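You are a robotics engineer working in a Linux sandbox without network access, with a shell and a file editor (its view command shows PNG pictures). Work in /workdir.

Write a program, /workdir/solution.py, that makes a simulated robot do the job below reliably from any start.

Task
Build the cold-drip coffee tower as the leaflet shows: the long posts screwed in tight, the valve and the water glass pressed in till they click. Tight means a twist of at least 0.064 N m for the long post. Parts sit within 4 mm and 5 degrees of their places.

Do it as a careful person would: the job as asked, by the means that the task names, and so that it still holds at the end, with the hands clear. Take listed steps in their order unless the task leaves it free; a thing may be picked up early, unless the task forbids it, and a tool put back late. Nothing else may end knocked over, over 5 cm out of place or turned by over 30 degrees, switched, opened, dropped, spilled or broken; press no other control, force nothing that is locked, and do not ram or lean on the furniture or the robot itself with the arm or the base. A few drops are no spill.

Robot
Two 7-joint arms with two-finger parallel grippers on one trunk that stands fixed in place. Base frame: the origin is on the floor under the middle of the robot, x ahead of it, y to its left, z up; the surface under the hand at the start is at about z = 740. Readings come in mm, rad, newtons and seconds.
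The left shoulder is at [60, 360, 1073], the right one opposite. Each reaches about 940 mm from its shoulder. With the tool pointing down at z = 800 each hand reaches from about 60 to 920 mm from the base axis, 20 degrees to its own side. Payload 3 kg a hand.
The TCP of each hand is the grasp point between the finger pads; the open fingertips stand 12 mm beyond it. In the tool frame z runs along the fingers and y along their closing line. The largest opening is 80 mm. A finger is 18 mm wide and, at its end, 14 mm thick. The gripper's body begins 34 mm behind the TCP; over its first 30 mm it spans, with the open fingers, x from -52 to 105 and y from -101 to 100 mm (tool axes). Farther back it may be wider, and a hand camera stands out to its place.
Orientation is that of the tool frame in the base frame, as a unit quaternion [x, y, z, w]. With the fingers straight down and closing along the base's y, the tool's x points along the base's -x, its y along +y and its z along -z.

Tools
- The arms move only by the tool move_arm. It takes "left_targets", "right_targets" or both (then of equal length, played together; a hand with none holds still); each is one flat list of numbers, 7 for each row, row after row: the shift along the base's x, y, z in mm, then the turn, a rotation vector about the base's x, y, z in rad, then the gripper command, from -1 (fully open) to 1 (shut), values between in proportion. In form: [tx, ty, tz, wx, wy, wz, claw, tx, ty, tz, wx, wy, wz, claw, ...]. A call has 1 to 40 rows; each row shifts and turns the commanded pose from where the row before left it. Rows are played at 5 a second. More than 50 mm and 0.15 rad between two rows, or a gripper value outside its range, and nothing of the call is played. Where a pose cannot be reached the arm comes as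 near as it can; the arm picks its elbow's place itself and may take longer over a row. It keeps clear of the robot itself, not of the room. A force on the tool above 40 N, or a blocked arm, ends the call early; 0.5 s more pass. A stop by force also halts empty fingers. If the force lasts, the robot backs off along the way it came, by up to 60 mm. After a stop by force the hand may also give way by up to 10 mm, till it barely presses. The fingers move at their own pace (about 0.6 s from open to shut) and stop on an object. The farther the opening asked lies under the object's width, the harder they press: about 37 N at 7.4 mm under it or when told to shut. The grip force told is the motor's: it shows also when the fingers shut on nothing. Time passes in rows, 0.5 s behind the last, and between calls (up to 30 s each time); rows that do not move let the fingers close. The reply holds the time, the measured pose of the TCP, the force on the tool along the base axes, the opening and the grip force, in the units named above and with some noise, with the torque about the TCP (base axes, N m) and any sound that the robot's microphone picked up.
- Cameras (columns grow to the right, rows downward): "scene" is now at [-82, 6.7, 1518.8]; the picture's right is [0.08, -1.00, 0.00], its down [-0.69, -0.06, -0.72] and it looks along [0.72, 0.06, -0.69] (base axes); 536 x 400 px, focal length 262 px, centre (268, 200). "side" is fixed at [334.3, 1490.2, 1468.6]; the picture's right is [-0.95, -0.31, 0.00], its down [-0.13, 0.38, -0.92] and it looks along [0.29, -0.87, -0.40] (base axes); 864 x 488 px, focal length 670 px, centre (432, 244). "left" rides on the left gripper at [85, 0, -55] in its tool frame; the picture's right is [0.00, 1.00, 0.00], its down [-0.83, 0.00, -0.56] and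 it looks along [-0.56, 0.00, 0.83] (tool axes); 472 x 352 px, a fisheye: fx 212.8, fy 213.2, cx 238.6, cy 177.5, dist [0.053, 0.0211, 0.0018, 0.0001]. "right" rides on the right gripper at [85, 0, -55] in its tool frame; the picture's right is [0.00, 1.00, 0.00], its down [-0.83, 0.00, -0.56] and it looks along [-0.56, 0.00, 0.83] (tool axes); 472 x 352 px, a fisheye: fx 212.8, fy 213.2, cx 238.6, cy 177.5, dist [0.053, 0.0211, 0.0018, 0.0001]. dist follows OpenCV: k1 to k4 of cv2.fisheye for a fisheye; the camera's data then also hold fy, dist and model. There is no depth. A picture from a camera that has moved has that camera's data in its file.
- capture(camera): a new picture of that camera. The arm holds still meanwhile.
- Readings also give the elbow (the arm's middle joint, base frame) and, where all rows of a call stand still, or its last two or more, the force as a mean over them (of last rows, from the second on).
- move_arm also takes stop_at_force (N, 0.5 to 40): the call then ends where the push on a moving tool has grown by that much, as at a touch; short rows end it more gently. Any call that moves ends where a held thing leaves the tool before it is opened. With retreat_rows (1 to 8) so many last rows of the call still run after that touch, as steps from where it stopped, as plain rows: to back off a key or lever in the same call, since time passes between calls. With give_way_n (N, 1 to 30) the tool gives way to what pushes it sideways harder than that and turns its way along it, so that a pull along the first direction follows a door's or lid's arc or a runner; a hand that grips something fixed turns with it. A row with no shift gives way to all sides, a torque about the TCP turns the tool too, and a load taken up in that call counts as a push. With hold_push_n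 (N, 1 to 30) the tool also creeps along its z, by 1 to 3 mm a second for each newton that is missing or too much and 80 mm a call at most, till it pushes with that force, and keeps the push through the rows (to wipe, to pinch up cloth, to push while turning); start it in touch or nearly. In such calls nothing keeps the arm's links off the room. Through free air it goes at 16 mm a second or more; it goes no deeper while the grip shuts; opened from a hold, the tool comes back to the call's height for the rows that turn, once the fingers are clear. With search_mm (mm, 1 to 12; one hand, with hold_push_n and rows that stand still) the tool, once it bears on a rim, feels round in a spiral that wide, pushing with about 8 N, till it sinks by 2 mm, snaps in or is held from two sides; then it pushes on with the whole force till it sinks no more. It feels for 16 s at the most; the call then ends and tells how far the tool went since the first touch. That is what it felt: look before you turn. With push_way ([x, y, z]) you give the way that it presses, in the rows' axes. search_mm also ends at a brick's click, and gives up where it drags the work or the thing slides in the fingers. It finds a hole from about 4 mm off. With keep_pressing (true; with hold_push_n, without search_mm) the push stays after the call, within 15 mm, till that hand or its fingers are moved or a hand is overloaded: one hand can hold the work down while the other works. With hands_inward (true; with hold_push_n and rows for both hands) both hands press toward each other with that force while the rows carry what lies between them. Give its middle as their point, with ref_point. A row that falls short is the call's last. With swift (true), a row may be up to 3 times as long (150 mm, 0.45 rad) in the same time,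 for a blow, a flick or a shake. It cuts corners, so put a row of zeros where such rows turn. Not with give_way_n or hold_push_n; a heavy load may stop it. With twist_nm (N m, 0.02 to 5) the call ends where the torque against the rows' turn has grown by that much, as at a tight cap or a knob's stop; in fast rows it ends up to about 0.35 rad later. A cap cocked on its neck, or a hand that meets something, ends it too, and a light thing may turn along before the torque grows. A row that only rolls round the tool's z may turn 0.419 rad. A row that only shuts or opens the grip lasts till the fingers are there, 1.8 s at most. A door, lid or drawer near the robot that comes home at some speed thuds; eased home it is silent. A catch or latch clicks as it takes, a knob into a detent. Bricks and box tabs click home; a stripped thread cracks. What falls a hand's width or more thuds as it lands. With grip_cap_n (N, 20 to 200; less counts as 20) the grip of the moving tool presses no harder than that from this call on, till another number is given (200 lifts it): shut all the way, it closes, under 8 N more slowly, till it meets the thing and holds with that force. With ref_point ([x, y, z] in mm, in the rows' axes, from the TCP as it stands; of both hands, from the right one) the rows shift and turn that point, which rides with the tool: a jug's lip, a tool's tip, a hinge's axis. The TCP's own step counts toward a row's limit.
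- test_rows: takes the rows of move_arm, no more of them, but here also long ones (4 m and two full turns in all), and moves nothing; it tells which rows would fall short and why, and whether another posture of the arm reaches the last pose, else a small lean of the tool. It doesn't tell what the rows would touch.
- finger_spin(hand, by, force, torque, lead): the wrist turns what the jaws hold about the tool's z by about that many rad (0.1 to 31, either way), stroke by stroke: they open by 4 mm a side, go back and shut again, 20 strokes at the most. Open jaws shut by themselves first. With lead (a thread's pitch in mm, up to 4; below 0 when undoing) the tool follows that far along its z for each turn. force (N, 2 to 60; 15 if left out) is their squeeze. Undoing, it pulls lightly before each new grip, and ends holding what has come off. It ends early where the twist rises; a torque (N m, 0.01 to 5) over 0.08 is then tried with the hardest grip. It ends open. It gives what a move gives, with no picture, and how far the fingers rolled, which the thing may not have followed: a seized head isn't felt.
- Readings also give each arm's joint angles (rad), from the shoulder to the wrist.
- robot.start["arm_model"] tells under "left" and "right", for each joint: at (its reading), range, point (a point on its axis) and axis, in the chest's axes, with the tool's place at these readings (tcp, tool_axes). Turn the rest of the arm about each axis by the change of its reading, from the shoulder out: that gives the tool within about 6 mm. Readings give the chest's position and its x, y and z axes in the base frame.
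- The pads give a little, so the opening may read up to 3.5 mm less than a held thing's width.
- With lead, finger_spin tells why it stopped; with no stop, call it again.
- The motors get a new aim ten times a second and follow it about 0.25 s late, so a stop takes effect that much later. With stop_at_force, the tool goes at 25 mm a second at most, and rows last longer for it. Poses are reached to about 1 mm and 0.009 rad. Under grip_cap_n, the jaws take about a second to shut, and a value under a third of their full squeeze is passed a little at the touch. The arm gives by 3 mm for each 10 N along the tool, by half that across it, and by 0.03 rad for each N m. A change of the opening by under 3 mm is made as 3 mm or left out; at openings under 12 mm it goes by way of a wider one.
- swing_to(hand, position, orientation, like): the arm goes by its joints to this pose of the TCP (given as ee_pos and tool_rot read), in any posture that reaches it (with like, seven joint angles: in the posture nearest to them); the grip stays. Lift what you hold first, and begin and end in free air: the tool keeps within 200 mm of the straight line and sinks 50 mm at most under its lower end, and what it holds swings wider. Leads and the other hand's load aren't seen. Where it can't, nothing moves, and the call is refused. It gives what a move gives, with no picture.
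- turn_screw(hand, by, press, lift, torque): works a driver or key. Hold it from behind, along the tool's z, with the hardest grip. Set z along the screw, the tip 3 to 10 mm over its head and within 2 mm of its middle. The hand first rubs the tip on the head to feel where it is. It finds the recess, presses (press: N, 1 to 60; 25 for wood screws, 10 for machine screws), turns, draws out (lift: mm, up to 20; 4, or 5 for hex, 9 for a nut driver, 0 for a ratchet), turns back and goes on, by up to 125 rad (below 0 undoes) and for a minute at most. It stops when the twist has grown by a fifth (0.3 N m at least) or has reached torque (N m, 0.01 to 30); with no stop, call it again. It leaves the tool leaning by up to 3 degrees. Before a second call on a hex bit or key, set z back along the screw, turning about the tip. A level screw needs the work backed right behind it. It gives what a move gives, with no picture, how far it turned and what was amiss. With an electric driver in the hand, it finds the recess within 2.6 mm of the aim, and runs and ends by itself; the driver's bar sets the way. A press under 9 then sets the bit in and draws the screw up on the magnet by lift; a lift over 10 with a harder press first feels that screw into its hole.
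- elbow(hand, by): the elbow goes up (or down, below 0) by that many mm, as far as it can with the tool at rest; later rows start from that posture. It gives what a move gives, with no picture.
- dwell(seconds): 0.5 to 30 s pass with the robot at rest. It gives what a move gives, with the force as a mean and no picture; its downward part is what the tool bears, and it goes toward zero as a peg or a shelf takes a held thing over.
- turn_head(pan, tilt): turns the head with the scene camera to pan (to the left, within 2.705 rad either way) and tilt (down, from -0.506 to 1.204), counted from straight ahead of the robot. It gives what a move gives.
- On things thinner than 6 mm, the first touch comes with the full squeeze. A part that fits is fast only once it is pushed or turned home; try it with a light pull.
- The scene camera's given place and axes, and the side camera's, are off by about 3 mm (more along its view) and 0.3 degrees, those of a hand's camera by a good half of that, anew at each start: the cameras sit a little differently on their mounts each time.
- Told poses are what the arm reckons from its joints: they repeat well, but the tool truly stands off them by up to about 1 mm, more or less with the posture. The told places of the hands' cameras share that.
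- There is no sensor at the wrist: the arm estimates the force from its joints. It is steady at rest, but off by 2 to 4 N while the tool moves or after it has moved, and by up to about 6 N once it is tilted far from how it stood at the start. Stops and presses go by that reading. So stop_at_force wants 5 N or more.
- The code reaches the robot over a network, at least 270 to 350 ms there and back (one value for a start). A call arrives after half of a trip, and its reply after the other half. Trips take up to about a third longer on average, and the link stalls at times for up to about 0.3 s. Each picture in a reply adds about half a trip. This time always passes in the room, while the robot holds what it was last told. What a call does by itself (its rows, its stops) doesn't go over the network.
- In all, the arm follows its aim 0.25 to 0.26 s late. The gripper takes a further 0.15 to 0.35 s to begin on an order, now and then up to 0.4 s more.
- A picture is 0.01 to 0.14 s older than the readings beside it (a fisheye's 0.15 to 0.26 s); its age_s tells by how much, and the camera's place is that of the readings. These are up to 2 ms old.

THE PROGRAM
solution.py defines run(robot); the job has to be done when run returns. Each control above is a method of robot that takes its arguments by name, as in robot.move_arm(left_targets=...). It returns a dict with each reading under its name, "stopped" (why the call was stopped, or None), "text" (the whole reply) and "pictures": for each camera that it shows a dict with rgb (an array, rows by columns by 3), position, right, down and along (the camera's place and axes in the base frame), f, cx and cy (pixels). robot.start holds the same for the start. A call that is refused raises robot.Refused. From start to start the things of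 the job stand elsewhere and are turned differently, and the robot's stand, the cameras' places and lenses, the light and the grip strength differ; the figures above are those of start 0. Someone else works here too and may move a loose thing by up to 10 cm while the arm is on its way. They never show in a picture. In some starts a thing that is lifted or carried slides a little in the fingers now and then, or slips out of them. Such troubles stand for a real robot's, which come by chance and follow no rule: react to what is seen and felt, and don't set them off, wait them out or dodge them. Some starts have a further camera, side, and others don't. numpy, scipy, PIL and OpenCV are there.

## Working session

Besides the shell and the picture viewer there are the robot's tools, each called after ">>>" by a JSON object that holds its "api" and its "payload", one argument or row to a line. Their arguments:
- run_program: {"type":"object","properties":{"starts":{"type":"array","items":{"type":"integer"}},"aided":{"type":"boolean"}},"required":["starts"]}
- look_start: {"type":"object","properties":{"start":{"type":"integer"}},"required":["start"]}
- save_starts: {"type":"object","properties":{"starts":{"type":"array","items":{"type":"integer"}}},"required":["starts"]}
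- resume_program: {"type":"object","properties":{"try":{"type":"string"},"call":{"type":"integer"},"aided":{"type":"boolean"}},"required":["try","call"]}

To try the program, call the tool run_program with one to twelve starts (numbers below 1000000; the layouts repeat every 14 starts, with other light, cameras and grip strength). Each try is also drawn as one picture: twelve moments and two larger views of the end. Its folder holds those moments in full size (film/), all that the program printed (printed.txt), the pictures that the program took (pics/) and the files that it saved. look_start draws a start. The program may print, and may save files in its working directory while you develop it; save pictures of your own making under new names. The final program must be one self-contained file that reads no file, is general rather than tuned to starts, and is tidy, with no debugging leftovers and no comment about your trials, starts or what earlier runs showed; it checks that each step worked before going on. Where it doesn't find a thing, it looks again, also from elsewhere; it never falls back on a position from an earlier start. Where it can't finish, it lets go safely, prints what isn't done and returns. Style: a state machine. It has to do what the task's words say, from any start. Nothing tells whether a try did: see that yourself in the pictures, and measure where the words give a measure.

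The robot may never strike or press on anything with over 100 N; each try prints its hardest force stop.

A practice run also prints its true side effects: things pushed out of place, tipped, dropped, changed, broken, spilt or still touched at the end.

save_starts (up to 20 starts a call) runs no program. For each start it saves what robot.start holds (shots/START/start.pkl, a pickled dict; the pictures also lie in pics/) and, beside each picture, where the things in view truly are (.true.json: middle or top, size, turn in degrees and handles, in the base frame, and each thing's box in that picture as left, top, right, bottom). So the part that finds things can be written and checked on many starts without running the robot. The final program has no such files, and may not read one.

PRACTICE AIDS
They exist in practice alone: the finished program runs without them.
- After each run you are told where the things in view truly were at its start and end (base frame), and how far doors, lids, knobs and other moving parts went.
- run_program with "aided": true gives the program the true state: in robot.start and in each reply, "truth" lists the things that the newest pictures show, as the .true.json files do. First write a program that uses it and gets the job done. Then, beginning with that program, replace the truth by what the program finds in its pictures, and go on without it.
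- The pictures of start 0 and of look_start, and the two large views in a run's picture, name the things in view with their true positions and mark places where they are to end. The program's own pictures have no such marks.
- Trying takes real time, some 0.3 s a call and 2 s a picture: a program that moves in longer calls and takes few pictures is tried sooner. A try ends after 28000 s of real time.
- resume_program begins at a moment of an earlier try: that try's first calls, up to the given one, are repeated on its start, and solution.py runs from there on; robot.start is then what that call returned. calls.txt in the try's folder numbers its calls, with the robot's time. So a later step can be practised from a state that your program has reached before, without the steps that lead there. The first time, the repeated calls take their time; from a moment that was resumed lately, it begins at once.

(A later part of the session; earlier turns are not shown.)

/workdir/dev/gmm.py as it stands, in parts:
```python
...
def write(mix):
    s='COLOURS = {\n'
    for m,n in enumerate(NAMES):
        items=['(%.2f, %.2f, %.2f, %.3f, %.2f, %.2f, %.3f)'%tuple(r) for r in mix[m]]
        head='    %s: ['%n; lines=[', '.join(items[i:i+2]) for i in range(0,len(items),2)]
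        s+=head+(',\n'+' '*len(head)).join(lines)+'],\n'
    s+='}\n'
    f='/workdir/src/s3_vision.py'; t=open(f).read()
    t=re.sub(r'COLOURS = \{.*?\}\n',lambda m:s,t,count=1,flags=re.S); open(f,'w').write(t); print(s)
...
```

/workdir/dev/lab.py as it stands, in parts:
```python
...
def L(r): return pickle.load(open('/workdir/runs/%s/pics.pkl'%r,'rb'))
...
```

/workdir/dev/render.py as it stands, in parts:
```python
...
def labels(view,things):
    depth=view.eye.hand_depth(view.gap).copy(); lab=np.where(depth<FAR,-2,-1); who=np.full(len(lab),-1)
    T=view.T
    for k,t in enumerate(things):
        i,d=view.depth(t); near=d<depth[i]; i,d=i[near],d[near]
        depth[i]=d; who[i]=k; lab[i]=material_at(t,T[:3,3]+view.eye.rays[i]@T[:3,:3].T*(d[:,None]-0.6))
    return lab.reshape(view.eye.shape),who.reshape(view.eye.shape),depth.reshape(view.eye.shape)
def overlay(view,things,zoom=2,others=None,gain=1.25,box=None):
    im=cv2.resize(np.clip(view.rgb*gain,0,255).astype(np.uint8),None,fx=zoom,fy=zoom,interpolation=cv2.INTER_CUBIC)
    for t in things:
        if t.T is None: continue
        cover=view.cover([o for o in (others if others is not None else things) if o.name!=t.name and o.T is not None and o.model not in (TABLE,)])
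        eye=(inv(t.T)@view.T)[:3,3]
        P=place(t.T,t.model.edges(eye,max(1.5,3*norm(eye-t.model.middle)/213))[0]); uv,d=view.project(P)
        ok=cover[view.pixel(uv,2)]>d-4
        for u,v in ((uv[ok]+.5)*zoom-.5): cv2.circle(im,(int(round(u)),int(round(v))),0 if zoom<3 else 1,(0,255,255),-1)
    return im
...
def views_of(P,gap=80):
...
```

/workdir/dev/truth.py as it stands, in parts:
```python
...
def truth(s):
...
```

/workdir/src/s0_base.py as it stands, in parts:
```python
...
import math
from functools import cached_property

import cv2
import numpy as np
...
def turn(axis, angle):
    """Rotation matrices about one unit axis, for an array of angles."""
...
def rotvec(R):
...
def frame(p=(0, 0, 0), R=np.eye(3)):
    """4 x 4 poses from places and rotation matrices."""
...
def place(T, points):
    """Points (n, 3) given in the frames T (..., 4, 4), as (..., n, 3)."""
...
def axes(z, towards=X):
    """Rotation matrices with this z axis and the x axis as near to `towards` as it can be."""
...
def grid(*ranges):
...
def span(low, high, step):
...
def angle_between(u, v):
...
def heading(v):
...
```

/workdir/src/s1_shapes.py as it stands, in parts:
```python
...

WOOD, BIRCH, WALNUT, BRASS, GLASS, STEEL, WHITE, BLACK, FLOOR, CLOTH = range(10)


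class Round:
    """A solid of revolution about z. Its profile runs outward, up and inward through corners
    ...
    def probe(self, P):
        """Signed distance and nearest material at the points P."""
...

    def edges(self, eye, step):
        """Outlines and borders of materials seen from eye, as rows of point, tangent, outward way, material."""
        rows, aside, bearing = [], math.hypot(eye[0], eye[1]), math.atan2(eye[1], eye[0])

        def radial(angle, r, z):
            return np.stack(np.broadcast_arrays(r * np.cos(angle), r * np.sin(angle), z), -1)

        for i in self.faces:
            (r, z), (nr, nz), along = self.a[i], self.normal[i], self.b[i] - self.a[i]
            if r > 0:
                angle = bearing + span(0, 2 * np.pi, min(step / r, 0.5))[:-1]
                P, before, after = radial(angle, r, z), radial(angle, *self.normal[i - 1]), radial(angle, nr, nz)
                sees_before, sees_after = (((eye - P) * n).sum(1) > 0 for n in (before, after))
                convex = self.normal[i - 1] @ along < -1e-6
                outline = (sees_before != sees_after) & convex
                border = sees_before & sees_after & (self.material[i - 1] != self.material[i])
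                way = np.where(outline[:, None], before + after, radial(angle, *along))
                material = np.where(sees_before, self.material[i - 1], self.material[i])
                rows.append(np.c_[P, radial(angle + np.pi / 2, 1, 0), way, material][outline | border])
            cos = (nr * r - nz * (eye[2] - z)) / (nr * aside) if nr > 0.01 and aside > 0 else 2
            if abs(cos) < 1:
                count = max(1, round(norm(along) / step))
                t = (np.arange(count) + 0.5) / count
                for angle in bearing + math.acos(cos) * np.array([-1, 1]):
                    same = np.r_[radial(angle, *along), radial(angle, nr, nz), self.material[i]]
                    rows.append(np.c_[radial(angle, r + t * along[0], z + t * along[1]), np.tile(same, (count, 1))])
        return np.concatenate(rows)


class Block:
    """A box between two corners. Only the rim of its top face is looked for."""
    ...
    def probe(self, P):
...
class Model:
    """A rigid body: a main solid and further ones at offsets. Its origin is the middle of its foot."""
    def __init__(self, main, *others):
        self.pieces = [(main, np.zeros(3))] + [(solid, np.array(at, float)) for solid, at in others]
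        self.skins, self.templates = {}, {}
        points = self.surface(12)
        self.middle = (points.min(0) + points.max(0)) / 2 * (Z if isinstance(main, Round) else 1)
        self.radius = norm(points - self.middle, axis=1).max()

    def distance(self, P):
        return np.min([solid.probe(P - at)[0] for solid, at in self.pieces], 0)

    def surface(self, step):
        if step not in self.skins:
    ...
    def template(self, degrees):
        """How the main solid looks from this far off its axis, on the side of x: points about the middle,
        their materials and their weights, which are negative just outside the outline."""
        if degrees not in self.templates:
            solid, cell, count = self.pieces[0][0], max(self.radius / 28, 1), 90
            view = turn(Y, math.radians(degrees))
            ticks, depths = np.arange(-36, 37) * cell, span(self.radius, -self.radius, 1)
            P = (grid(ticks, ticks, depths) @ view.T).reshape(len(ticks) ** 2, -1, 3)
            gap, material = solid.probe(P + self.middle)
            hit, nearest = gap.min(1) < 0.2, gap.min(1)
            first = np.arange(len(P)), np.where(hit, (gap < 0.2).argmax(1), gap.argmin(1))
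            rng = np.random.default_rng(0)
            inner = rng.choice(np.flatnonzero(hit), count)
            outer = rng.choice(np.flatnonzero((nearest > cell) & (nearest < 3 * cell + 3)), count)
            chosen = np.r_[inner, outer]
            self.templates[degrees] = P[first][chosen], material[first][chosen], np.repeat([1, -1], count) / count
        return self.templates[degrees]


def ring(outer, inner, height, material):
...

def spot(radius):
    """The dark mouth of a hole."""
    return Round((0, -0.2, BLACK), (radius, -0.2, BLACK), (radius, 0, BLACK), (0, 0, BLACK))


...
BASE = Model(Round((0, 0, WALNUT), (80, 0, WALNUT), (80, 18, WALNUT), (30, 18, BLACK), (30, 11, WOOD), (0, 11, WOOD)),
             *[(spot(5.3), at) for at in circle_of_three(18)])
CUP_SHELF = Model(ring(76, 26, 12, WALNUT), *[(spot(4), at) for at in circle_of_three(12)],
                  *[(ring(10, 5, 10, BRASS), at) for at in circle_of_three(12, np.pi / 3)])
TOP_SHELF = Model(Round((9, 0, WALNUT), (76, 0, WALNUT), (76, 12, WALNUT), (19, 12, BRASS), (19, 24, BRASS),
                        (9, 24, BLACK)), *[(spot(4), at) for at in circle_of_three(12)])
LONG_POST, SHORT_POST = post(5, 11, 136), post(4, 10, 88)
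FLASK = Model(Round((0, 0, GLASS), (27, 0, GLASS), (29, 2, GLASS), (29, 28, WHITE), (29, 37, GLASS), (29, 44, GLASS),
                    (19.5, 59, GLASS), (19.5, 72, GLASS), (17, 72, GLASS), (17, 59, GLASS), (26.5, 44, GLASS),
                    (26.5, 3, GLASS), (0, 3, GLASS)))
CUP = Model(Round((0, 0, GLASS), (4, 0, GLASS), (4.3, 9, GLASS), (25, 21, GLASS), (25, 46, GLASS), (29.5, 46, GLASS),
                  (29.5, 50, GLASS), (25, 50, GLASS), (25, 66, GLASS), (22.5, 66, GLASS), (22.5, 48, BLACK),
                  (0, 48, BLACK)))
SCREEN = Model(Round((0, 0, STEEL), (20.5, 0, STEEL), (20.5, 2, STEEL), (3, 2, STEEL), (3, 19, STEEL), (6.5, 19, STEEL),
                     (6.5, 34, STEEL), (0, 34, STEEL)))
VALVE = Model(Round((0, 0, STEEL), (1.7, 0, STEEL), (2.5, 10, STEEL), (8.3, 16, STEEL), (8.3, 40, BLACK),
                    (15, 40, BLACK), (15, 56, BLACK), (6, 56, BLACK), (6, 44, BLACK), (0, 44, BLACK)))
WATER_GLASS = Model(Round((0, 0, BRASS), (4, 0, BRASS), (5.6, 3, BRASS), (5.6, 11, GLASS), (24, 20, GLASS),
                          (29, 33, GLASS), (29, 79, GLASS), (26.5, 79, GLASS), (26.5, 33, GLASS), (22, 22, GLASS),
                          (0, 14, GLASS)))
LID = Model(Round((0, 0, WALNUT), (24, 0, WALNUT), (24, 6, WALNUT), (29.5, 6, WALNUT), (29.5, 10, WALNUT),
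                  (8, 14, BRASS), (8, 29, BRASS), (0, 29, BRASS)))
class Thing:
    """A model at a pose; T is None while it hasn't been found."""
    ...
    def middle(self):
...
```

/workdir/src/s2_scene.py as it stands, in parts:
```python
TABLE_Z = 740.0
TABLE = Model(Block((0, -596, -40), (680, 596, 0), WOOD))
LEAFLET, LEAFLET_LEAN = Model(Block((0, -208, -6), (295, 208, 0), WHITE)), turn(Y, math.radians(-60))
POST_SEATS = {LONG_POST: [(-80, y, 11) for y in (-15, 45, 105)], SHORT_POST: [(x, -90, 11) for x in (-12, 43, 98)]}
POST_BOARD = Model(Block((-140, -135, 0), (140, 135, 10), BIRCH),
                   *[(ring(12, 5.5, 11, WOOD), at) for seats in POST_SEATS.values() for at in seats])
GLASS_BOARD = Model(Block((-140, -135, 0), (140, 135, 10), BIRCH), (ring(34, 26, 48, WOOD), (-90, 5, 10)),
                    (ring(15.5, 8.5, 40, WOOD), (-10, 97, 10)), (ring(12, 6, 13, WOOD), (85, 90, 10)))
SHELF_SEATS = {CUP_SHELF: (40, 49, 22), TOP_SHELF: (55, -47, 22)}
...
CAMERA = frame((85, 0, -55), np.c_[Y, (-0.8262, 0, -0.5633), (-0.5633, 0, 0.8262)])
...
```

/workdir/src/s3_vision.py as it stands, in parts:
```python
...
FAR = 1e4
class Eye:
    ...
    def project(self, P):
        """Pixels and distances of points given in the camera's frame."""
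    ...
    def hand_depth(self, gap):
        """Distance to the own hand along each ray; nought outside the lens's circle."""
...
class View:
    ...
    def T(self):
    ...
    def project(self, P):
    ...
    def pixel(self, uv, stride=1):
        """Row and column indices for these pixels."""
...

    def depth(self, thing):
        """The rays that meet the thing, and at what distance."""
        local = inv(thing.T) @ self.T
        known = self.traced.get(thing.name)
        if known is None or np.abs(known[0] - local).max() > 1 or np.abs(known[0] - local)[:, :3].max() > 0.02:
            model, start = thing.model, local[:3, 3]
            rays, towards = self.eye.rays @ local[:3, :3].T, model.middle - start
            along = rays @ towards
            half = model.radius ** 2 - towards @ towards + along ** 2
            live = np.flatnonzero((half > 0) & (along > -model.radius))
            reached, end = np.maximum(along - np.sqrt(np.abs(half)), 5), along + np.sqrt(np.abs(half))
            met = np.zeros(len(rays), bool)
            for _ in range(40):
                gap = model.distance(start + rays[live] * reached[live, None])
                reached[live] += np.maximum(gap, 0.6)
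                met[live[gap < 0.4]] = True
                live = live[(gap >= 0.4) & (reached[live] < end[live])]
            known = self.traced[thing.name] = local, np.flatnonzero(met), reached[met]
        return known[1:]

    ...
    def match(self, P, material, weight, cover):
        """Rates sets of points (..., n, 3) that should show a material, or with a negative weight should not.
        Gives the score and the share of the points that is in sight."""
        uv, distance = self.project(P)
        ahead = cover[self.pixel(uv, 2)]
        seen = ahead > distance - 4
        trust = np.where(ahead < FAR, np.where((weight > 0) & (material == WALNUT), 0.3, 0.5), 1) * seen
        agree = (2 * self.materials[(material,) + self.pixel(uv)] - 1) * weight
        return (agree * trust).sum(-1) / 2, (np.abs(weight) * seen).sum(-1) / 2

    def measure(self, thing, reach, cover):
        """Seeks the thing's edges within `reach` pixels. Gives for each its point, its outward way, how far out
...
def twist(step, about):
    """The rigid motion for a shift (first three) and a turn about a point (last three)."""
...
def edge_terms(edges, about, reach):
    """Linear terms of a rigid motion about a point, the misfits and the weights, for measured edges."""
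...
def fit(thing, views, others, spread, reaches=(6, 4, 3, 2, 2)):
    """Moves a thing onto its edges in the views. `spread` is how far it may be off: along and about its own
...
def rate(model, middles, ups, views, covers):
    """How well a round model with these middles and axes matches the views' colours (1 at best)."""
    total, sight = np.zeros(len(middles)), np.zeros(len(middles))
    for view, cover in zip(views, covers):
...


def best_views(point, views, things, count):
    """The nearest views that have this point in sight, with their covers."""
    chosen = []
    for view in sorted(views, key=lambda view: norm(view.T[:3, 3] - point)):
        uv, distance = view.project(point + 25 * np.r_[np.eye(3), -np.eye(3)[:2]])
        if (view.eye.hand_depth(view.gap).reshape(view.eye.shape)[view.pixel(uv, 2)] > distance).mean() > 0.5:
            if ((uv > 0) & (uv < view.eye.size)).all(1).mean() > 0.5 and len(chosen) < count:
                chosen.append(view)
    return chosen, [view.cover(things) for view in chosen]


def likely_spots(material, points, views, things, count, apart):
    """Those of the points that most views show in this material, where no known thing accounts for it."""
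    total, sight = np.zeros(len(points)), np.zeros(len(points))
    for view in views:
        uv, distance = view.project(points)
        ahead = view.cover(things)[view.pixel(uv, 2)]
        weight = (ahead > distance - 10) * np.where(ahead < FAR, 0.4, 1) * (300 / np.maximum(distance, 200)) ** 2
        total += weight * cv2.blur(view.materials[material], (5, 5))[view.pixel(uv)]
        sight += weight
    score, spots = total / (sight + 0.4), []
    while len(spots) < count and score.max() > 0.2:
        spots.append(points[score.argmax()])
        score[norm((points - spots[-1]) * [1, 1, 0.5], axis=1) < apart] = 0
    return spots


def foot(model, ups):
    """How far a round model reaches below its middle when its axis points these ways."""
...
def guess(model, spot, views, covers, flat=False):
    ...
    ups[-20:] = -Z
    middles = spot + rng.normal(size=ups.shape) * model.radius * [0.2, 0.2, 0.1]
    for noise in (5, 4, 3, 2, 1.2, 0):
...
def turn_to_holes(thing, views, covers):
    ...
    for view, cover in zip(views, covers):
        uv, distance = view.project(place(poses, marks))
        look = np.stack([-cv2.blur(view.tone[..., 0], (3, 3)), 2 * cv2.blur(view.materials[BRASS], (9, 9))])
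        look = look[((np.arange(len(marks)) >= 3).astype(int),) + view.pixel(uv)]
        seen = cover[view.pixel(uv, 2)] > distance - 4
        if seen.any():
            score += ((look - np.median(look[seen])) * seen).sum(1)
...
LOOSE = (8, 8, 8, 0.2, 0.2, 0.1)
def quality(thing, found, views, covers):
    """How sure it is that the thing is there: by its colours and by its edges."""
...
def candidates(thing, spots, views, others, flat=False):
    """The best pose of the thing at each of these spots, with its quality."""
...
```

```bash
cd /workdir && python3 - <<'E'
f='/workdir/src/s1_shapes.py'; t=open(f).read()
t=t.replace('''    def distance(self, P):
        return np.min([solid.probe(P - at)[0] for solid, at in self.pieces], 0)

    def surface''','''    def distance(self, P, pieces=None):
        return np.min([solid.probe(P - at)[0] for solid, at in pieces or self.pieces], 0)

    def material(self, P):
        gaps, materials = zip(*(solid.probe(P - at) for solid, at in self.pieces))
        return np.choose(np.argmin(gaps, 0), materials)

    def surface''')
t=t.replace('''        self.skins, self.templates = {}, {}
''','''        self.rounds = [piece for piece in self.pieces if isinstance(piece[0], Round)]
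        self.skins, self.templates = {}, {}
''')
t=t.replace('''WHITE, BLACK, FLOOR, CLOTH = range(10)
''','''WHITE, BLACK, FLOOR, CLOTH = range(10)
FAMILY = np.array([WOOD, BIRCH, WALNUT, BRASS, GLASS, GLASS, GLASS, BLACK, FLOOR, CLOTH])
''')
t=t.replace('''    def edges(self, eye, step):
        (x0, y0, _), (x1, y1, z) = self.low, self.high
''','''    def edges(self, eye, step):
        (x0, y0, _), (x1, y1, z) = self.low, self.high
''')
open(f,'w').write(t)
f='/workdir/src/s2_scene.py'; t=open(f).read()
t=t.replace("TABLE = Model(Block((0, -596, -40), (680, 596, 0), WOOD))","TABLE = Model(Block((0, -596, -40), (700, 596, 0), WOOD))").replace("(0, -208, -6), (295, 208, 0), WHITE)), turn(Y, math.radians(-60))","(0, -207, -6), (303, 207, 0), WHITE)), turn(Y, math.radians(-61))")
open(f,'w').write(t)
f='/workdir/src/s3_vision.py'; t=open(f).read()
a=t.index("    def depth(self, thing):"); b=t.index("    def measure(self")
t=t[:a]+'''    def trace(self, thing):
        """The rays that meet the thing's round pieces, at what distance and on what material."""
        local, known = inv(thing.T) @ self.T, self.traced.get(thing.name)
        if known is None or np.abs(known[0] - local).max() > 1 or np.abs(known[0] - local)[:, :3].max() > 0.02:
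            model, start = thing.model, local[:3, 3]
            rays, towards = self.eye.rays @ local[:3, :3].T, model.middle - start
            along = rays @ towards
            half = model.radius ** 2 - towards @ towards + along ** 2
            live = np.flatnonzero((half > 0) & (along > -model.radius))
            reached, end = np.maximum(along - np.sqrt(np.abs(half)), 5), along + np.sqrt(np.abs(half))
            met = np.zeros(len(rays), bool)
            for _ in range(40 if model.rounds else 0):
                gap = model.distance(start + rays[live] * reached[live, None], model.rounds)
                reached[live] += np.maximum(gap, 0.6)
                met[live[gap < 0.4]] = True
                live = live[(gap >= 0.4) & (reached[live] < end[live])]
            material = model.material(start + rays[met] * reached[met, None])
            known = self.traced[thing.name] = local, np.flatnonzero(met), reached[met], material
        return known[1:]

    def cover(self, things):
        """Half-size pictures of the distance to the hand or the nearest of these things, and of what it is made."""
        depth = self.eye.hand_depth(self.gap).copy()
        family = np.zeros(len(depth), np.uint8)
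        for thing in things:
            rays, distance, material = self.trace(thing)
            nearer = distance < depth[rays]
            depth[rays[nearer]], family[rays[nearer]] = distance[nearer], FAMILY[material[nearer]]
        depth = depth.reshape(self.eye.shape).astype(np.float32)
        depth[[0, -1]] = depth[:, [0, -1]] = 0
        return cv2.erode(depth, np.ones((3, 3))), cv2.dilate(family.reshape(self.eye.shape), np.ones((3, 3)))

    def sight(self, P, cover, material=None):
        """Pixels of these points, and whether each is in sight and not in front of more of that material."""
        uv, distance = self.project(P)
        cell = self.pixel(uv, 2)
        seen = cover[0][cell] > distance - 4
        if material is not None:
            seen &= (cover[0][cell] == FAR) | (cover[1][cell] != FAMILY[material])
        return uv, seen

    def match(self, P, material, weight, cover):
        """Rates sets of points (..., n, 3) that should show a material, or with a negative weight should not.
        Gives the score and the share of the points that tell."""
        uv, seen = self.sight(P, cover, material)
        agree = (2 * self.materials[(material,) + self.pixel(uv)] - 1) * weight
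        return (agree * seen).sum(-1) / 2, (np.abs(weight) * seen).sum(-1) / 2

'''+t[b:]
t=t.replace('''        uv, distance = self.project(P)
        seen = cover[self.pixel(uv, 2)] > distance - 4
        P, tangent''','''        uv, seen = self.sight(P, cover)
        P, tangent''')
a=t.index("def best_views"); b=t.index("def foot(")
t=t[:a]+'''def best_views(point, views, things, count):
    """The nearest views that have this point in sight, and their covers."""
    around = point + 25 * np.r_[np.eye(3), -np.eye(3)[:2]]
    views = [view for view in views if view.sight(around, view.cover([]))[1].mean() > 0.5]
    views = sorted(views, key=lambda view: norm(view.T[:3, 3] - point))[:count]
    return views, [view.cover(things) for view in views]


def share_of(material, points, views, things, blur=5):
    """How far the views show this material at these points, where no known thing accounts for it."""
    total, sight = np.zeros(len(points)), np.zeros(len(points))
    for view in views:
        uv, seen = view.sight(points, view.cover(things), material)
        weight = seen * (300 / np.maximum(norm(points - view.T[:3, 3], axis=1), 200)) ** 2
        total += weight * cv2.blur(view.materials[material], (blur, blur))[view.pixel(uv)]
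        sight += weight
    return total / (sight + 0.4)


def peaks(points, score, count, apart):
    spots, score = [], score.copy()
    while len(spots) < count and score.max() > 0.2:
        spots.append(points[score.argmax()])
        score[norm((points - spots[-1]) * [1, 1, 0.5], axis=1) < apart] = 0
    return spots


'''+t[b:]
t=t.replace('''        uv, distance = view.project(place(poses, marks))
''','''        uv, seen = view.sight(place(poses, marks), cover)
''').replace('''        seen = cover[view.pixel(uv, 2)] > distance - 4
        if seen.any''','''        if seen.any''')
t=t.replace("middles = spot + rng.normal(size=ups.shape) * model.radius * [0.2, 0.2, 0.1]","middles = spot + rng.normal(size=ups.shape) * model.radius * [0.25, 0.25, 0.1]")
t+='''def slide(model, start, scatter, views, others):
    """Shifts and turns a block on the table, about `scatter` from a start, to where its top matches the views."""
    block, rng, covers = model.pieces[0][0], np.random.default_rng(0), [view.cover(others) for view in views]
    rim = block.edges(None, (block.high - block.low).sum() / 80)
    weight = np.repeat([1, -1], 2 * len(rim)) / (2 * len(rim))
    best, spread = start, np.array(scatter, float)
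    for _ in range(7):
        band = np.clip(spread[0] / 2, 6, 50)
        points = np.concatenate([rim[:, :3] + rim[:, 6:9] * band * k for k in (-1.5, -0.5, 0.5, 1.5)])
        steps = rng.normal(size=(200, 3)) * spread * (np.arange(200) > 0)[:, None]
        poses = frame(best[:3, 3] + np.c_[steps[:, :2], np.zeros(200)], turn(Z, steps[:, 2]) @ best[:3, :3])
        P = place(poses, points)
        score, sight = np.sum([view.match(P, np.array(block.material), weight, cover)
                               for view, cover in zip(views, covers)], 0)
        best, spread = poses[np.argmax(score / (sight + 0.5))], spread * 0.55
    return best, np.max(score / (sight + 0.5))


def balance(views):
    """Takes the table top's colour, in the views of one camera, as that camera's measure for all colours."""
    colours = []
    for view in views:
        x, y, _ = view.tool[:3, 3]
        uv, seen = view.sight(grid(span(x - 150, x + 250, 8), span(y - 300, y + 300, 8), [TABLE_Z]), view.cover([]))
        colours.append(view.rgb[view.pixel(uv[seen])] + 1.0)
    colours = np.concatenate(colours)
    colours = colours[colours[:, 1] > np.percentile(colours[:, 1], 35)]
    warmth = colours[:, 0] / colours[:, 2]
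    views[0].eye.table_colour = np.median(colours[warmth > np.percentile(warmth, 60)], 0) / 255


def calibrate(views, things, others):
    """Fits the place of one camera on its hand, together with things that lie flat at known heights."""
    eye, things, size = views[0].eye, list(things), 6 + 3 * len(things)
    prior, moved = np.diag(0.6 / np.square([2, 2, 2] + [0.004] * 3 + [8, 8, 0.1] * len(things))), np.zeros(size)
    for reach in (7, 5, 4, 3, 2, 2):
        normal, right = prior.copy(), -prior @ moved
        for view in views:
            for k, thing in enumerate(things):
                if norm(thing.middle - view.T[:3, 3]) < 450:
                    edges = view.measure(thing, reach, view.cover([t for t in others if t.name != thing.name]))
                    own, offset, weight = edge_terms(edges, thing.middle, reach)
                    J = np.zeros((len(edges), size))
                    J[:, :6] = -edge_terms(edges, view.T[:3, 3], reach)[0] @ np.kron(np.eye(2), view.T[:3, :3])
                    J[:, 6 + 3 * k:9 + 3 * k] = own[:, [0, 1, 5]]
                    normal, right = normal + 0.1 * J.T * weight @ J, right + 0.1 * J.T @ (weight * offset)
        step = np.linalg.solve(normal, right)
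        moved += step
        eye.fix = eye.fix @ twist(step[:6], np.zeros(3))
        things = [thing.at(twist(np.array([x, y, 0, 0, 0, yaw]), thing.middle) @ thing.T)
                  for thing, (x, y, yaw) in zip(things, step[6:].reshape(-1, 3))]
    eye.hands.clear()


'''
open(f,'w').write(t)
E
cat > src/s4_world.py <<'E'
# ------------------------------------------------------------------------------------------------- world

PARTS = {'base': BASE, 'flask': FLASK, 'long post 1': LONG_POST, 'long post 2': LONG_POST, 'long post 3': LONG_POST,
         'cup shelf': CUP_SHELF, 'grounds cup': CUP, 'drip screen': SCREEN, 'short post 1': SHORT_POST,
         'short post 2': SHORT_POST, 'short post 3': SHORT_POST, 'top shelf': TOP_SHELF, 'valve': VALVE,
         'water glass': WATER_GLASS, 'lid': LID}
DISCS = ['base', 'cup shelf', 'top shelf']
GLASSWARE = ['flask', 'grounds cup', 'water glass']
TELLTALE = {BASE: WALNUT, CUP_SHELF: WALNUT, TOP_SHELF: WALNUT, LID: WALNUT, FLASK: GLASS, CUP: GLASS,
            WATER_GLASS: GLASS, SCREEN: STEEL, VALVE: BLACK, LONG_POST: BRASS, SHORT_POST: BRASS}
FLAT = (6, 6, 0.01, 1e-4, 1e-4, 0.1)
SURE = 0.4


def level(T, height):
    return frame((T[0, 3], T[1, 3], height), axes(Z, T[:3, 0]))


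def overlap(a, b):
    """How deep two things would stick in each other."""
    if norm(a.middle - b.middle) > a.model.radius + b.model.radius:
        return 0
    return -min(b.distance(place(a.T, a.model.surface(6))).min(), 0)


class World:
    """Where things are, as far as it is known."""

    def __init__(self):
        self.things = {}

    def __getitem__(self, name):
        return self.things[name]

    def put(self, thing):
        self.things[thing.name] = thing

    def others(self, *names):
        return [thing for name, thing in self.things.items() if name not in names]

    def find(self, names, views, around=None, within=150):
        """Searches the table, or the part of it near a point, for these parts. Gives those not found."""
        for name in names:
            self.things.pop(name, None)
        points = grid(span(500, 1050, 8), span(-650, 750, 8), TABLE_Z + np.array([8, 22, 36, 50]))
        if around is not None:
            points = points[norm(points[:, :2] - around[:2], axis=1) < within]
        missing, options, spots = list(names), [], {}
        for name in names:
            model, known = PARTS[name], self.others()
            large, material = model.radius > 75, TELLTALE[model]
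            if material not in spots:
                share = share_of(material, points, views, known, 61 if large else 5)
                spots[material] = peaks(points, share, len(names) + 4, 90 if large else 30)
            options += candidates(Thing(name, model), spots[material], views, known, flat=large)
        for sureness, thing in sorted(options, key=lambda option: -option[0]):
            if sureness > SURE and thing.name in missing and all(overlap(thing, t) < 6 for t in self.others()):
                self.put(thing)
                missing.remove(thing.name)
        return missing

    def refit(self, name, views, spread=LOOSE):
        """Fits a known thing anew. Gives it at its new pose, and how sure that is."""
        others = self.others(name)
        near, covers = best_views(self[name].middle, views, others, 6)
        if not near:
            return self[name], 0
        thing, found = fit(self[name], near, others, spread)
        return thing, quality(thing, found, near, covers) if name in PARTS else found

    def find_fixtures(self, views):
        """Places the boards under their shelves, calibrates the cameras by them, and finds table and leaflet."""
        self.put(self['base'].at(level(self['base'].T, TABLE_Z)))
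        for name, model, shelf in (('post board', POST_BOARD, 'cup shelf'), ('glass board', GLASS_BOARD, 'top shelf')):
            seat = frame(SHELF_SEATS[PARTS[shelf]])
            self.put(self[shelf].at(level(self[shelf].T, TABLE_Z + seat[2, 3])))
            near, covers = best_views(self[shelf].middle, views, self.others(), 6)
            starts = frame(self[shelf].T[:3, 3], turn(Z, np.radians([0, 90, 180, 270]))) @ inv(seat)
            pose, _ = max((slide(model, T, (12, 12, 0.25), near, self.others()) for T in starts), key=lambda r: r[1])
            self.put(Thing(name, model, pose))
            self.put(self.refit(name, views, FLAT)[0])
            for kind, seats in POST_SEATS.items() if model is POST_BOARD else ():
                for post_name, at in zip([n for n in PARTS if PARTS[n] is kind], seats):
                    self.put(Thing(post_name, kind, self[name].T @ frame(at)))
        flat = DISCS + ['post board', 'glass board']
        for eye in {view.eye for view in views}:
            calibrate([view for view in views if view.eye is eye], [self[name] for name in flat], self.others())
        for name in flat:
            self.put(self.refit(name, views, FLAT)[0])
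        x, y, _ = self['base'].middle
        table, _ = slide(TABLE, frame((x - 170, y, TABLE_Z)), (60, 80, 0.03), views, self.others())
        starts = frame(table[:3, 3] + grid([430], [-300, 0, 300], [0]), table[:3, :3] @ LEAFLET_LEAN)
        leaflet, _ = max((slide(LEAFLET, T, (60, 90, 0.12), views, self.others()) for T in starts), key=lambda r: r[1])
        self.put(Thing('table', TABLE, table))
        self.put(Thing('leaflet', LEAFLET, leaflet))

    def understand(self, views):
        """Finds everything in views of the whole table. Gives the names of the parts that are missing."""
        self.things = {}
        if self.find(DISCS, views):
            return [name for name in PARTS if name not in self.things]
        self.find_fixtures(views)
        astray = []
        for name in (name for name in PARTS if 'post' in name):
            thing, sureness = self.refit(name, views, (3, 3, 0.5, 0.03, 0.03, 0.01))
            self.put(thing)
            astray += [name] * (sureness < SURE)
        groups = [GLASSWARE, ['valve'], ['drip screen'], ['lid']] + [[name] for name in astray]
        return [name for group in groups for name in self.find(group, views)]


E
python3 - <<'E'
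f='/workdir/dev/render.py'; t=open(f).read()
t=t.replace("i,d=view.depth(t);","i,d,_=view.trace(t);").replace("ok=cover[view.pixel(uv,2)]>d-4","ok=cover[0][view.pixel(uv,2)]>d-4")
t+='''
TN={'base':'tower base','flask':'coffee flask','valve':'drip valve','lid':'walnut lid'}
def compare(w,tt,quiet=False):
    out=[]
    for n,m in PARTS.items():
        if n not in w.things: out.append(n+' MISSING'); continue
        x=w[n]; c=[t for t in tt if t['name']==TN.get(n,n.rstrip(' 123'))]
        if not c: continue
        t=min(c,key=lambda t:norm(x.middle-t['centre'])); e=x.middle-t['centre']; dt=np.degrees(angle_between(x.axis,Z))-t['tilt']
        if norm(e)>(2 if quiet else -1) or abs(dt)>3: out.append('%s %s %+.0f'%(n,np.round(e,1),dt))
    return out
'''
open(f,'w').write(t)
E
cat > dev/t3.py <<'E'
from render import *
for s in map(int,sys.argv[1:]):
    V,eyes=views_of(L('006_start%d'%s)); t0=time.time()
    for e in eyes.values(): balance([v for v in V if v.eye is e])
    w=World(); miss=w.understand(V)
    print(s,'%.1fs'%(time.time()-t0),miss,[np.r_[(CAMERA@e.fix)[:3,3]-CAMERA[:3,3],np.degrees(rotvec(e.fix[:3,:3]))].round(1).tolist() for e in eyes.values()],*[(w[n].T[:2,3].round().tolist(),round(np.degrees(heading(w[n].T[:3,0])))) for n in('table','leaflet') if n in w.things])
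    print('    ','; '.join(compare(w,truth(s),True)))
    pickle.dump(({n:t.T for n,t in w.things.items()},{h:(e.fix,e.table_colour) for h,e in eyes.items()}),open('/workdir/v/world%d.pkl'%s,'wb'))
E
cat > dev/par.sh <<'E'
#!/bin/bash
# par.sh script "args1" "args2"
cd /workdir/dev; export OMP_NUM_THREADS=1 OPENBLAS_NUM_THREADS=1
(python3 $1 $2 > ../v/o1 2>&1 & python3 $1 $3 > ../v/o2 2>&1; wait); cat ../v/o1 ../v/o2 | sed 's/  */ /g'
E
chmod +x dev/par.sh; dev/par.sh t3.py "0 1 2 3 4 5" "6 7 8 9 10 11"
```

```text
Traceback (most recent call last):
 File "/workdir/dev/t3.py", line 5, in <module>
 w=World(); miss=w.understand(V)
 ~~~~~~~~~~~~^^^
 File "/workdir/src/s4_world.py", line 107, in understand
 astray += [name] * (sureness < SURE)
 ~~~~~~~^~~~~~~~~~~~~~~~~~~
TypeError: can't multiply sequence by non-int of type 'numpy.bool'
Traceback (most recent call last):
 File "/workdir/dev/t3.py", line 5, in <module>
 w=World(); miss=w.understand(V)
 ~~~~~~~~~~~~^^^
 File "/workdir/src/s4_world.py", line 107, in understand
 astray += [name] * (sureness < SURE)
 ~~~~~~~^~~~~~~~~~~~~~~~~~~
TypeError: can't multiply sequence by non-int of type 'numpy.bool'
```

```bash
cd /workdir && python3 - <<'E'
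f='/workdir/src/s4_world.py'; t=open(f).read()
t=t.replace("            astray += [name] * (sureness < SURE)\n","            if sureness < SURE:\n                astray.append(name)\n")
open(f,'w').write(t)
E
dev/par.sh t3.py "0 1 2 3 4 5" "6 7 8 9 10 11"
```

```text
0 29.9s [] [[0.4, 0.1, -1.1, -0.1, -0.0, -0.1], [-0.1, -0.1, 0.5, 0.0, -0.0, -0.0]] ([547.0, 116.0], 0) ([995.0, 240.0], 1)
 flask [-1.7 1.9 4.6] +1; grounds cup [120.2 169.4 9.4] +127; drip screen [-1.9 6.5 2.2] -16; short post 3 [-3.3 -0.5 -0. ] +0; top shelf [ 31.2 731.2 -0. ] +0; valve [3.2 2.8 5.7] +12; water glass [-2.6 2.7 2.6] -2
1 21.5s [] [[0.3, 0.0, -1.2, -0.1, 0.1, 0.2], [-0.1, 0.0, 0.1, -0.0, -0.0, -0.2]] ([549.0, 66.0], 0) ([974.0, 360.0], -9)
 flask [-0.9 0.1 2.1] +0; grounds cup [-1.1 -0.2 2.3] +0; drip screen [-1.2 -0.3 1.8] +0; valve [-155.2 -199.3 33.8] -44; water glass [-270.2 -25. 23.7] +89
2 22.4s [] [[-0.5, -0.0, 2.0, 0.1, 0.1, 0.0], [0.2, -0.1, -0.8, -0.0, -0.0, -0.0]] ([597.0, 24.0], 0) ([1035.0, 226.0], 0)
 base [ 0.6 -2.3 0. ] +0; flask [-0.6 0.6 2.5] +0; cup shelf [-0.6 -2.1 0. ] +0; drip screen [-1. 1.2 0.4] -4; valve [-178.4 -64.7 29.2] -33; water glass [-1.1 -0.4 2.1] +1; lid [-1. -1.3 3.5] +1
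3 22.7s ['lid'] [[0.5, -0.1, -1.5, -0.1, 0.1, 0.1], [-0.3, 0.1, 1.0, 0.0, 0.0, -0.0]] ([550.0, 113.0], 0) ([972.0, 418.0], 4)
 long post 2 [ 1.6 1.8 -0.1] +0; long post 3 [1.7 1.4 0.1] +0; grounds cup [-24.8 215.2 10.8] +148; drip screen [ 0.3 -2. 4.7] +1; short post 1 [ 2.2 0.7 -0. ] +1; short post 2 [1.9 1.4 0. ] +1; short post 3 [3.3 0.5 0.1] +1; valve [ 80.2 -290.9 25.3] -55; water glass [ 2.8 -1.2 0.6] +0; lid MISSING
4 23.4s [] [[0.7, -0.0, -2.3, -0.1, -0.0, 0.1], [0.7, -0.0, -3.0, -0.1, 0.1, -0.0]] ([549.0, 73.0], 0) ([978.0, 396.0], 9)
 grounds cup [-33. 123.9 14. ] +167; valve [ 75.8 -272.3 37.3] -61; water glass [-1.1 -1.7 -0.6] -2
5 24.0s ['valve'] [[-0.2, -0.1, 0.2, -0.0, 0.0, 0.0], [0.6, 0.0, -1.7, -0.1, 0.0, 0.0]] ([549.0, 21.0], 0) ([932.0, 302.0], 0)
 grounds cup [192.1 139.5 12.7] +130; drip screen [-0.5 -2.7 1.2] +5; valve MISSING; water glass [-199.3 -9.6 21.9] +134; lid [-2.1 0.2 0.9] +2
6 28.2s ['valve'] [[-0.4, -0.1, 1.1, 0.0, 0.0, 0.1], [0.0, 0.0, -0.2, -0.0, 0.0, 0.0]] ([549.0, 64.0], 0) ([1009.0, 365.0], -1)
 base [-0.1 -2.2 -0. ] +0; grounds cup [-79.7 229.9 5.7] +170; drip screen [ 1.7 -1.2 1.3] +6; top shelf [-17.5 685.2 -0. ] +0; valve MISSING; water glass [-198.7 131.4 1.3] +81
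7 21.3s [] [[0.4, -0.0, -1.4, -0.1, -0.0, -0.1], [0.7, 0.0, -2.5, -0.1, -0.0, -0.0]] ([551.0, 68.0], 0) ([987.0, 327.0], -3)
 long post 1 [ 2.5 -0.7 0.1] +1; cup shelf [ 1.5 -1.8 -0. ] +0; short post 1 [ 1.1 -2.1 0. ] +1; short post 3 [ 1.7 -1.7 0.1] +1; valve [-0.9 1.8 2.1] +12; water glass [-285.7 -212.4 18.8] +73; lid [-1.4 1.4 -9.5] +148
8 21.6s ['valve'] [[0.3, -0.1, -0.7, -0.0, -0.0, 0.0], [0.4, 0.0, -1.5, -0.1, 0.1, 0.1]] ([549.0, 24.0], 0) ([985.0, 324.0], -1)
 base [ 1. -2.3 -0. ] +0; flask [-0.4 -0.5 -2.7] +0; cup shelf [-1.2 -2.1 -0. ] +0; grounds cup [-0.2 -0. -3. ] +2; drip screen [-2.4 1.5 -2.1] +9; top shelf [ -5.3 756.2 -0. ] +0; valve MISSING; water glass [-243.5 29.4 10.3] +90
9 20.3s [] [[-0.7, 0.0, 2.7, 0.1, 0.1, 0.0], [-0.1, -0.0, 0.8, 0.0, -0.0, -0.0]] ([547.0, 68.0], 0) ([995.0, 341.0], 10)
 base [-1.8 -1.6 0. ] +0; flask [-2.2 -0.2 2.3] +1; long post 2 [-2.5 -0.1 0.1] +1; long post 3 [-2.1 -0.7 0.1] +1; cup shelf [-1.9 -0.8 -0. ] +0; grounds cup [ 83.4 139.8 37.1] +87; drip screen [-2.1 2.5 3. ] -2; short post 1 [-2. 0.5 0.2] +2; valve [-3.2 -1.3 2. ] +6; water glass [-215. -36.1 15.1] +89; lid [-2.7 -0.1 2.4] +1
10 24.0s [] [[-0.1, -0.1, 0.2, -0.0, 0.1, 0.0], [0.1, 0.0, -0.4, -0.0, 0.0, 0.0]] ([548.0, 65.0], 0) ([931.0, 346.0], 10)
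 flask [-260.2 69.4 -17.3] +93; long post 1 [-0.7 2.2 -0.1] +1; long post 2 [0. 2.8 0. ] +0; long post 3 [-0.2 2.3 0.3] +1; drip screen [-1.9 0.3 0.8] -0; top shelf [-63.8 747.2 -0. ] +0; valve [-129.7 -72.7 19.3] -37; lid [-0.7 2.1 0.9] +3
11 21.3s [] [[0.3, -0.0, -0.7, -0.0, 0.1, 0.1], [-0.2, 0.0, 0.6, 0.0, -0.0, -0.1]] ([550.0, 23.0], 0) ([994.0, 290.0], -9)
 base [ 1.6 -2.8 0. ] +0; flask [ 0.8 -2.7 2.1] +0; long post 1 [ 2. -1.4 0.3] +0; cup shelf [ 1.1 -1.8 -0. ] +0; grounds cup [ 1.2 -3.8 1.9] +1; drip screen [ 0.2 -2. 2.2] +4; short post 1 [ 2. -1.7 0.1] +1; short post 2 [ 1.7 -1.9 0.2] +0; top shelf [ 1.5 -3.5 -0. ] +0; valve [ -35.5 -208.3 31. ] -39; water glass [ 1.1 -2.8 1.7] +3; lid [ 1.5 -2.2 0.9] -1
```

```bash
cd /workdir && python3 - <<'E'
f='/workdir/src/s1_shapes.py'; t=open(f).read()
t=t.replace('''points about the middle,
        their materials and their weights, which are negative just outside the outline."""''','''points about the middle
        and their materials, first within the outline and then as many just outside it."""''')
t=t.replace("P[first][chosen], material[first][chosen], np.repeat([1, -1], count) / count","P[first][chosen], material[first][chosen]")
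t=t.replace('''def spot(radius)''','''def holder(outer, inner, height):
    return Round((0, -1, WOOD), (outer, -1, WOOD), (outer, height, WOOD), (inner, height, BLACK), (inner, 0.5, BLACK),
                 (0, 0.5, BLACK))


def spot(radius)''')
open(f,'w').write(t)
f='/workdir/src/s2_scene.py'; t=open(f).read()
t=t.replace("ring(12, 5.5, 11, WOOD)","holder(12, 5.5, 11)").replace("ring(34, 26, 48, WOOD)","holder(34, 26, 48)").replace("ring(15.5, 8.5, 40, WOOD)","holder(15.5, 8.5, 40)").replace("ring(12, 6, 13, WOOD)","holder(12, 6, 13)")
t=t.replace("*[(holder(12, 5.5, 11), at) for seats in POST_SEATS.values() for at in seats])","*[(holder(12, 5.5, 12), (x, y, 10)) for seats in POST_SEATS.values() for x, y, _ in seats])")
open(f,'w').write(t)
f='/workdir/src/s3_vision.py'; t=open(f).read()
a=t.index("    def match(self"); b=t.index("    def measure(self")
t=t[:a]+'''    def match(self, P, material, cover):
        """For sets of points (..., n, 3) whose first half should show a material and whose second half should not:
        each half's agreement, and the share of it that tells, as (2, ..., 2)."""
        uv, seen = self.sight(P, cover, material)
        agree = (2 * self.materials[(material,) + self.pixel(uv)] - 1) * seen
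        halves = seen.shape[:-1] + (2, -1)
        return np.array([agree.reshape(halves).mean(-1) * [1, -1], seen.reshape(halves).mean(-1)])

'''+t[b:]
a=t.index("    total, sight = np.zeros(len(middles))"); b=t.index("def best_views")
t=t[:a]+'''    total = np.zeros((2, len(middles), 2))
    for view, cover in zip(views, covers):
        back = view.T[:3, 3] - middles
        slant = np.round(np.degrees(angle_between(back, ups)) / 10).astype(int) * 10
        kinds, which = np.unique(slant, return_inverse=True)
        P, material = (np.array(rows)[which] for rows in zip(*map(model.template, kinds)))
        nearness = (250 / np.maximum(norm(back, axis=1, keepdims=True), 150)) ** 2
        total += nearness * view.match(place(frame(middles, axes(ups, back)), P), material, cover)
    return total[0] / (total[1] + 0.2) @ [0.6, 0.4]


'''+t[b:]
t=t.replace("    weight = np.repeat([1, -1], 2 * len(rim)) / (2 * len(rim))\n","")
t=t.replace('''        score, sight = np.sum([view.match(P, np.array(block.material), weight, cover)
                               for view, cover in zip(views, covers)], 0)
        best, spread = poses[np.argmax(score / (sight + 0.5))], spread * 0.55
    return best, np.max(score / (sight + 0.5))
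''','''        total = sum(view.match(P, np.array(block.material), cover) for view, cover in zip(views, covers))
        score = (total[0] / (total[1] + 0.5)).mean(-1)
        best, spread = poses[score.argmax()], spread * 0.55
    return best, score.max()
''')
open(f,'w').write(t)
f='/workdir/src/s4_world.py'; t=open(f).read()
a=t.index("def overlap("); b=t.index("class World")
t=t[:a]+'''def clash(a, b):
    """Whether two things claim much the same room."""
    if norm(a.middle - b.middle) > a.model.radius + b.model.radius:
        return False
    a, b = sorted((a, b), key=lambda thing: thing.model.radius)
    gaps = b.distance(place(a.T, a.model.surface(6)))
    return np.mean(gaps < 2) > 0.2 or gaps.min() < -8 or (a.model.radius > 45 and norm(a.middle - b.middle) < 40)


'''+t[b:]
a=t.index("        missing, options, spots"); b=t.index("    def refit")
t=t[:a]+'''        known, spots, options = self.others(), {}, []
        for name in names:
            model = PARTS[name]
            large, material = model.radius > 75, TELLTALE[model]
            if material not in spots:
                share = share_of(material, points, views, known, 61 if large else 5)
                spots[material] = peaks(points, share, 5 if large else 8, 90 if large else 32)
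            found = sorted(candidates(Thing(name, model), spots[material], views, known, large), key=lambda c: -c[0])
            options.append([c for c in found if c[0] > SURE and not any(clash(c[1], t) for t in known)][:4] + [(0, None)])
        for choice in sorted(product(*options), key=lambda choice: -sum(sureness for sureness, _ in choice)):
            things = [thing for _, thing in choice if thing]
            if not any(clash(a, b) for a, b in combinations(things, 2)):
                break
        for thing in things:
            self.put(thing)
        self.debug = getattr(self, 'debug', []) + [[(round(q, 2), t.name, t.middle.round().tolist()) for q, t in o[:3] if t] for o in options]  # DEBUG
        return [name for name in names if name not in self.things]

'''+t[b:]
open(f,'w').write(t)
f='/workdir/src/s0_base.py'; t=open(f).read()
t=t.replace("from functools import cached_property\n","from functools import cached_property\nfrom itertools import combinations, product\n")
open(f,'w').write(t)
f='/workdir/dev/render.py'; t=open(f).read()
t=t.replace("if norm(e)>(2 if quiet else -1) or abs(dt)>3:","if norm(e)>quiet or abs(dt)>max(3,quiet):")
open(f,'w').write(t)
E
sed -i 's/truth(s),True)/truth(s),6)/' dev/t3.py; dev/par.sh t3.py "0 1 2 3 4 5" "6 7 8 9 10 11"
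```

```text
0 29.7s ['grounds cup', 'lid'] [[0.4, 0.1, -1.1, -0.1, -0.0, -0.1], [-0.4, -0.0, 1.7, 0.1, -0.1, -0.0]] ([548.0, 119.0], 0) ([993.0, 411.0], -1)
 grounds cup MISSING; drip screen [-1.9 5.6 1.3] -14; lid MISSING
1 21.4s ['valve', 'drip screen'] [[0.3, 0.0, -1.0, -0.1, 0.1, 0.2], [-0.1, 0.0, 0.2, -0.0, -0.0, -0.2]] ([549.0, 66.0], 0) ([974.0, 363.0], -9)
 drip screen MISSING; valve MISSING
2 23.6s ['valve'] [[-0.6, -0.0, 2.0, 0.1, 0.1, 0.0], [0.3, -0.1, -0.7, -0.0, -0.0, -0.0]] ([596.0, 24.0], 0) ([1042.0, 340.0], 7)
 valve MISSING
3 23.3s ['valve'] [[0.4, -0.0, -1.3, -0.1, 0.0, 0.1], [-0.3, 0.1, 1.0, 0.0, 0.0, -0.0]] ([550.0, 114.0], 0) ([972.0, 417.0], 4)
 valve MISSING
4 23.7s ['grounds cup', 'valve'] [[0.6, 0.0, -2.0, -0.1, -0.0, 0.0], [0.7, -0.0, -2.9, -0.1, 0.1, -0.0]] ([549.0, 73.0], 0) ([977.0, 396.0], 9)
 grounds cup MISSING; valve MISSING
5 20.3s ['grounds cup', 'valve', 'drip screen', 'lid'] [[-0.3, -0.1, 0.4, -0.0, 0.0, 0.0], [0.6, 0.0, -1.8, -0.1, 0.0, 0.0]] ([549.0, 20.0], 0) ([933.0, 302.0], 0)
 grounds cup MISSING; drip screen MISSING; valve MISSING; lid MISSING
6 28.7s ['grounds cup'] [[-0.4, -0.1, 1.2, 0.0, 0.1, 0.0], [0.3, 0.0, -1.1, -0.0, -0.0, 0.1]] ([549.0, 64.0], 0) ([1009.0, 365.0], 0)
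 grounds cup MISSING; valve [-0.4 -2.8 1.1] +8
7 21.0s ['drip screen'] [[0.4, -0.0, -1.3, -0.1, -0.0, -0.1], [0.7, 0.1, -2.4, -0.1, -0.0, -0.0]] ([551.0, 68.0], 0) ([987.0, 325.0], -3)
 drip screen MISSING; water glass [-0.5 -0.8 0.6] -45
8 20.9s ['flask', 'drip screen'] [[0.2, -0.0, -0.7, -0.1, 0.0, 0.0], [0.9, 0.1, -2.4, -0.1, 0.1, 0.0]] ([549.0, 25.0], 0) ([985.0, 324.0], -1)
 flask MISSING; grounds cup [-6. 85.2 14.7] +168; drip screen MISSING
9 21.6s [] [[-0.7, 0.0, 2.7, 0.1, 0.1, 0.0], [-0.1, -0.0, 0.8, 0.0, -0.0, -0.0]] ([547.0, 68.0], 0) ([995.0, 341.0], 10)
 
10 23.4s ['lid'] [[-0.1, -0.1, 0.3, -0.0, 0.1, 0.0], [0.3, 0.1, -1.0, -0.1, -0.0, 0.1]] ([547.0, 64.0], 0) ([930.0, 346.0], 10)
 valve [-22.9 0.9 20.9] +86; lid MISSING
11 23.3s ['drip screen'] [[0.2, -0.0, -0.5, -0.0, 0.1, 0.1], [-0.2, 0.0, 0.6, 0.0, -0.0, -0.1]] ([550.0, 25.0], 0) ([994.0, 290.0], -9)
 drip screen MISSING
```

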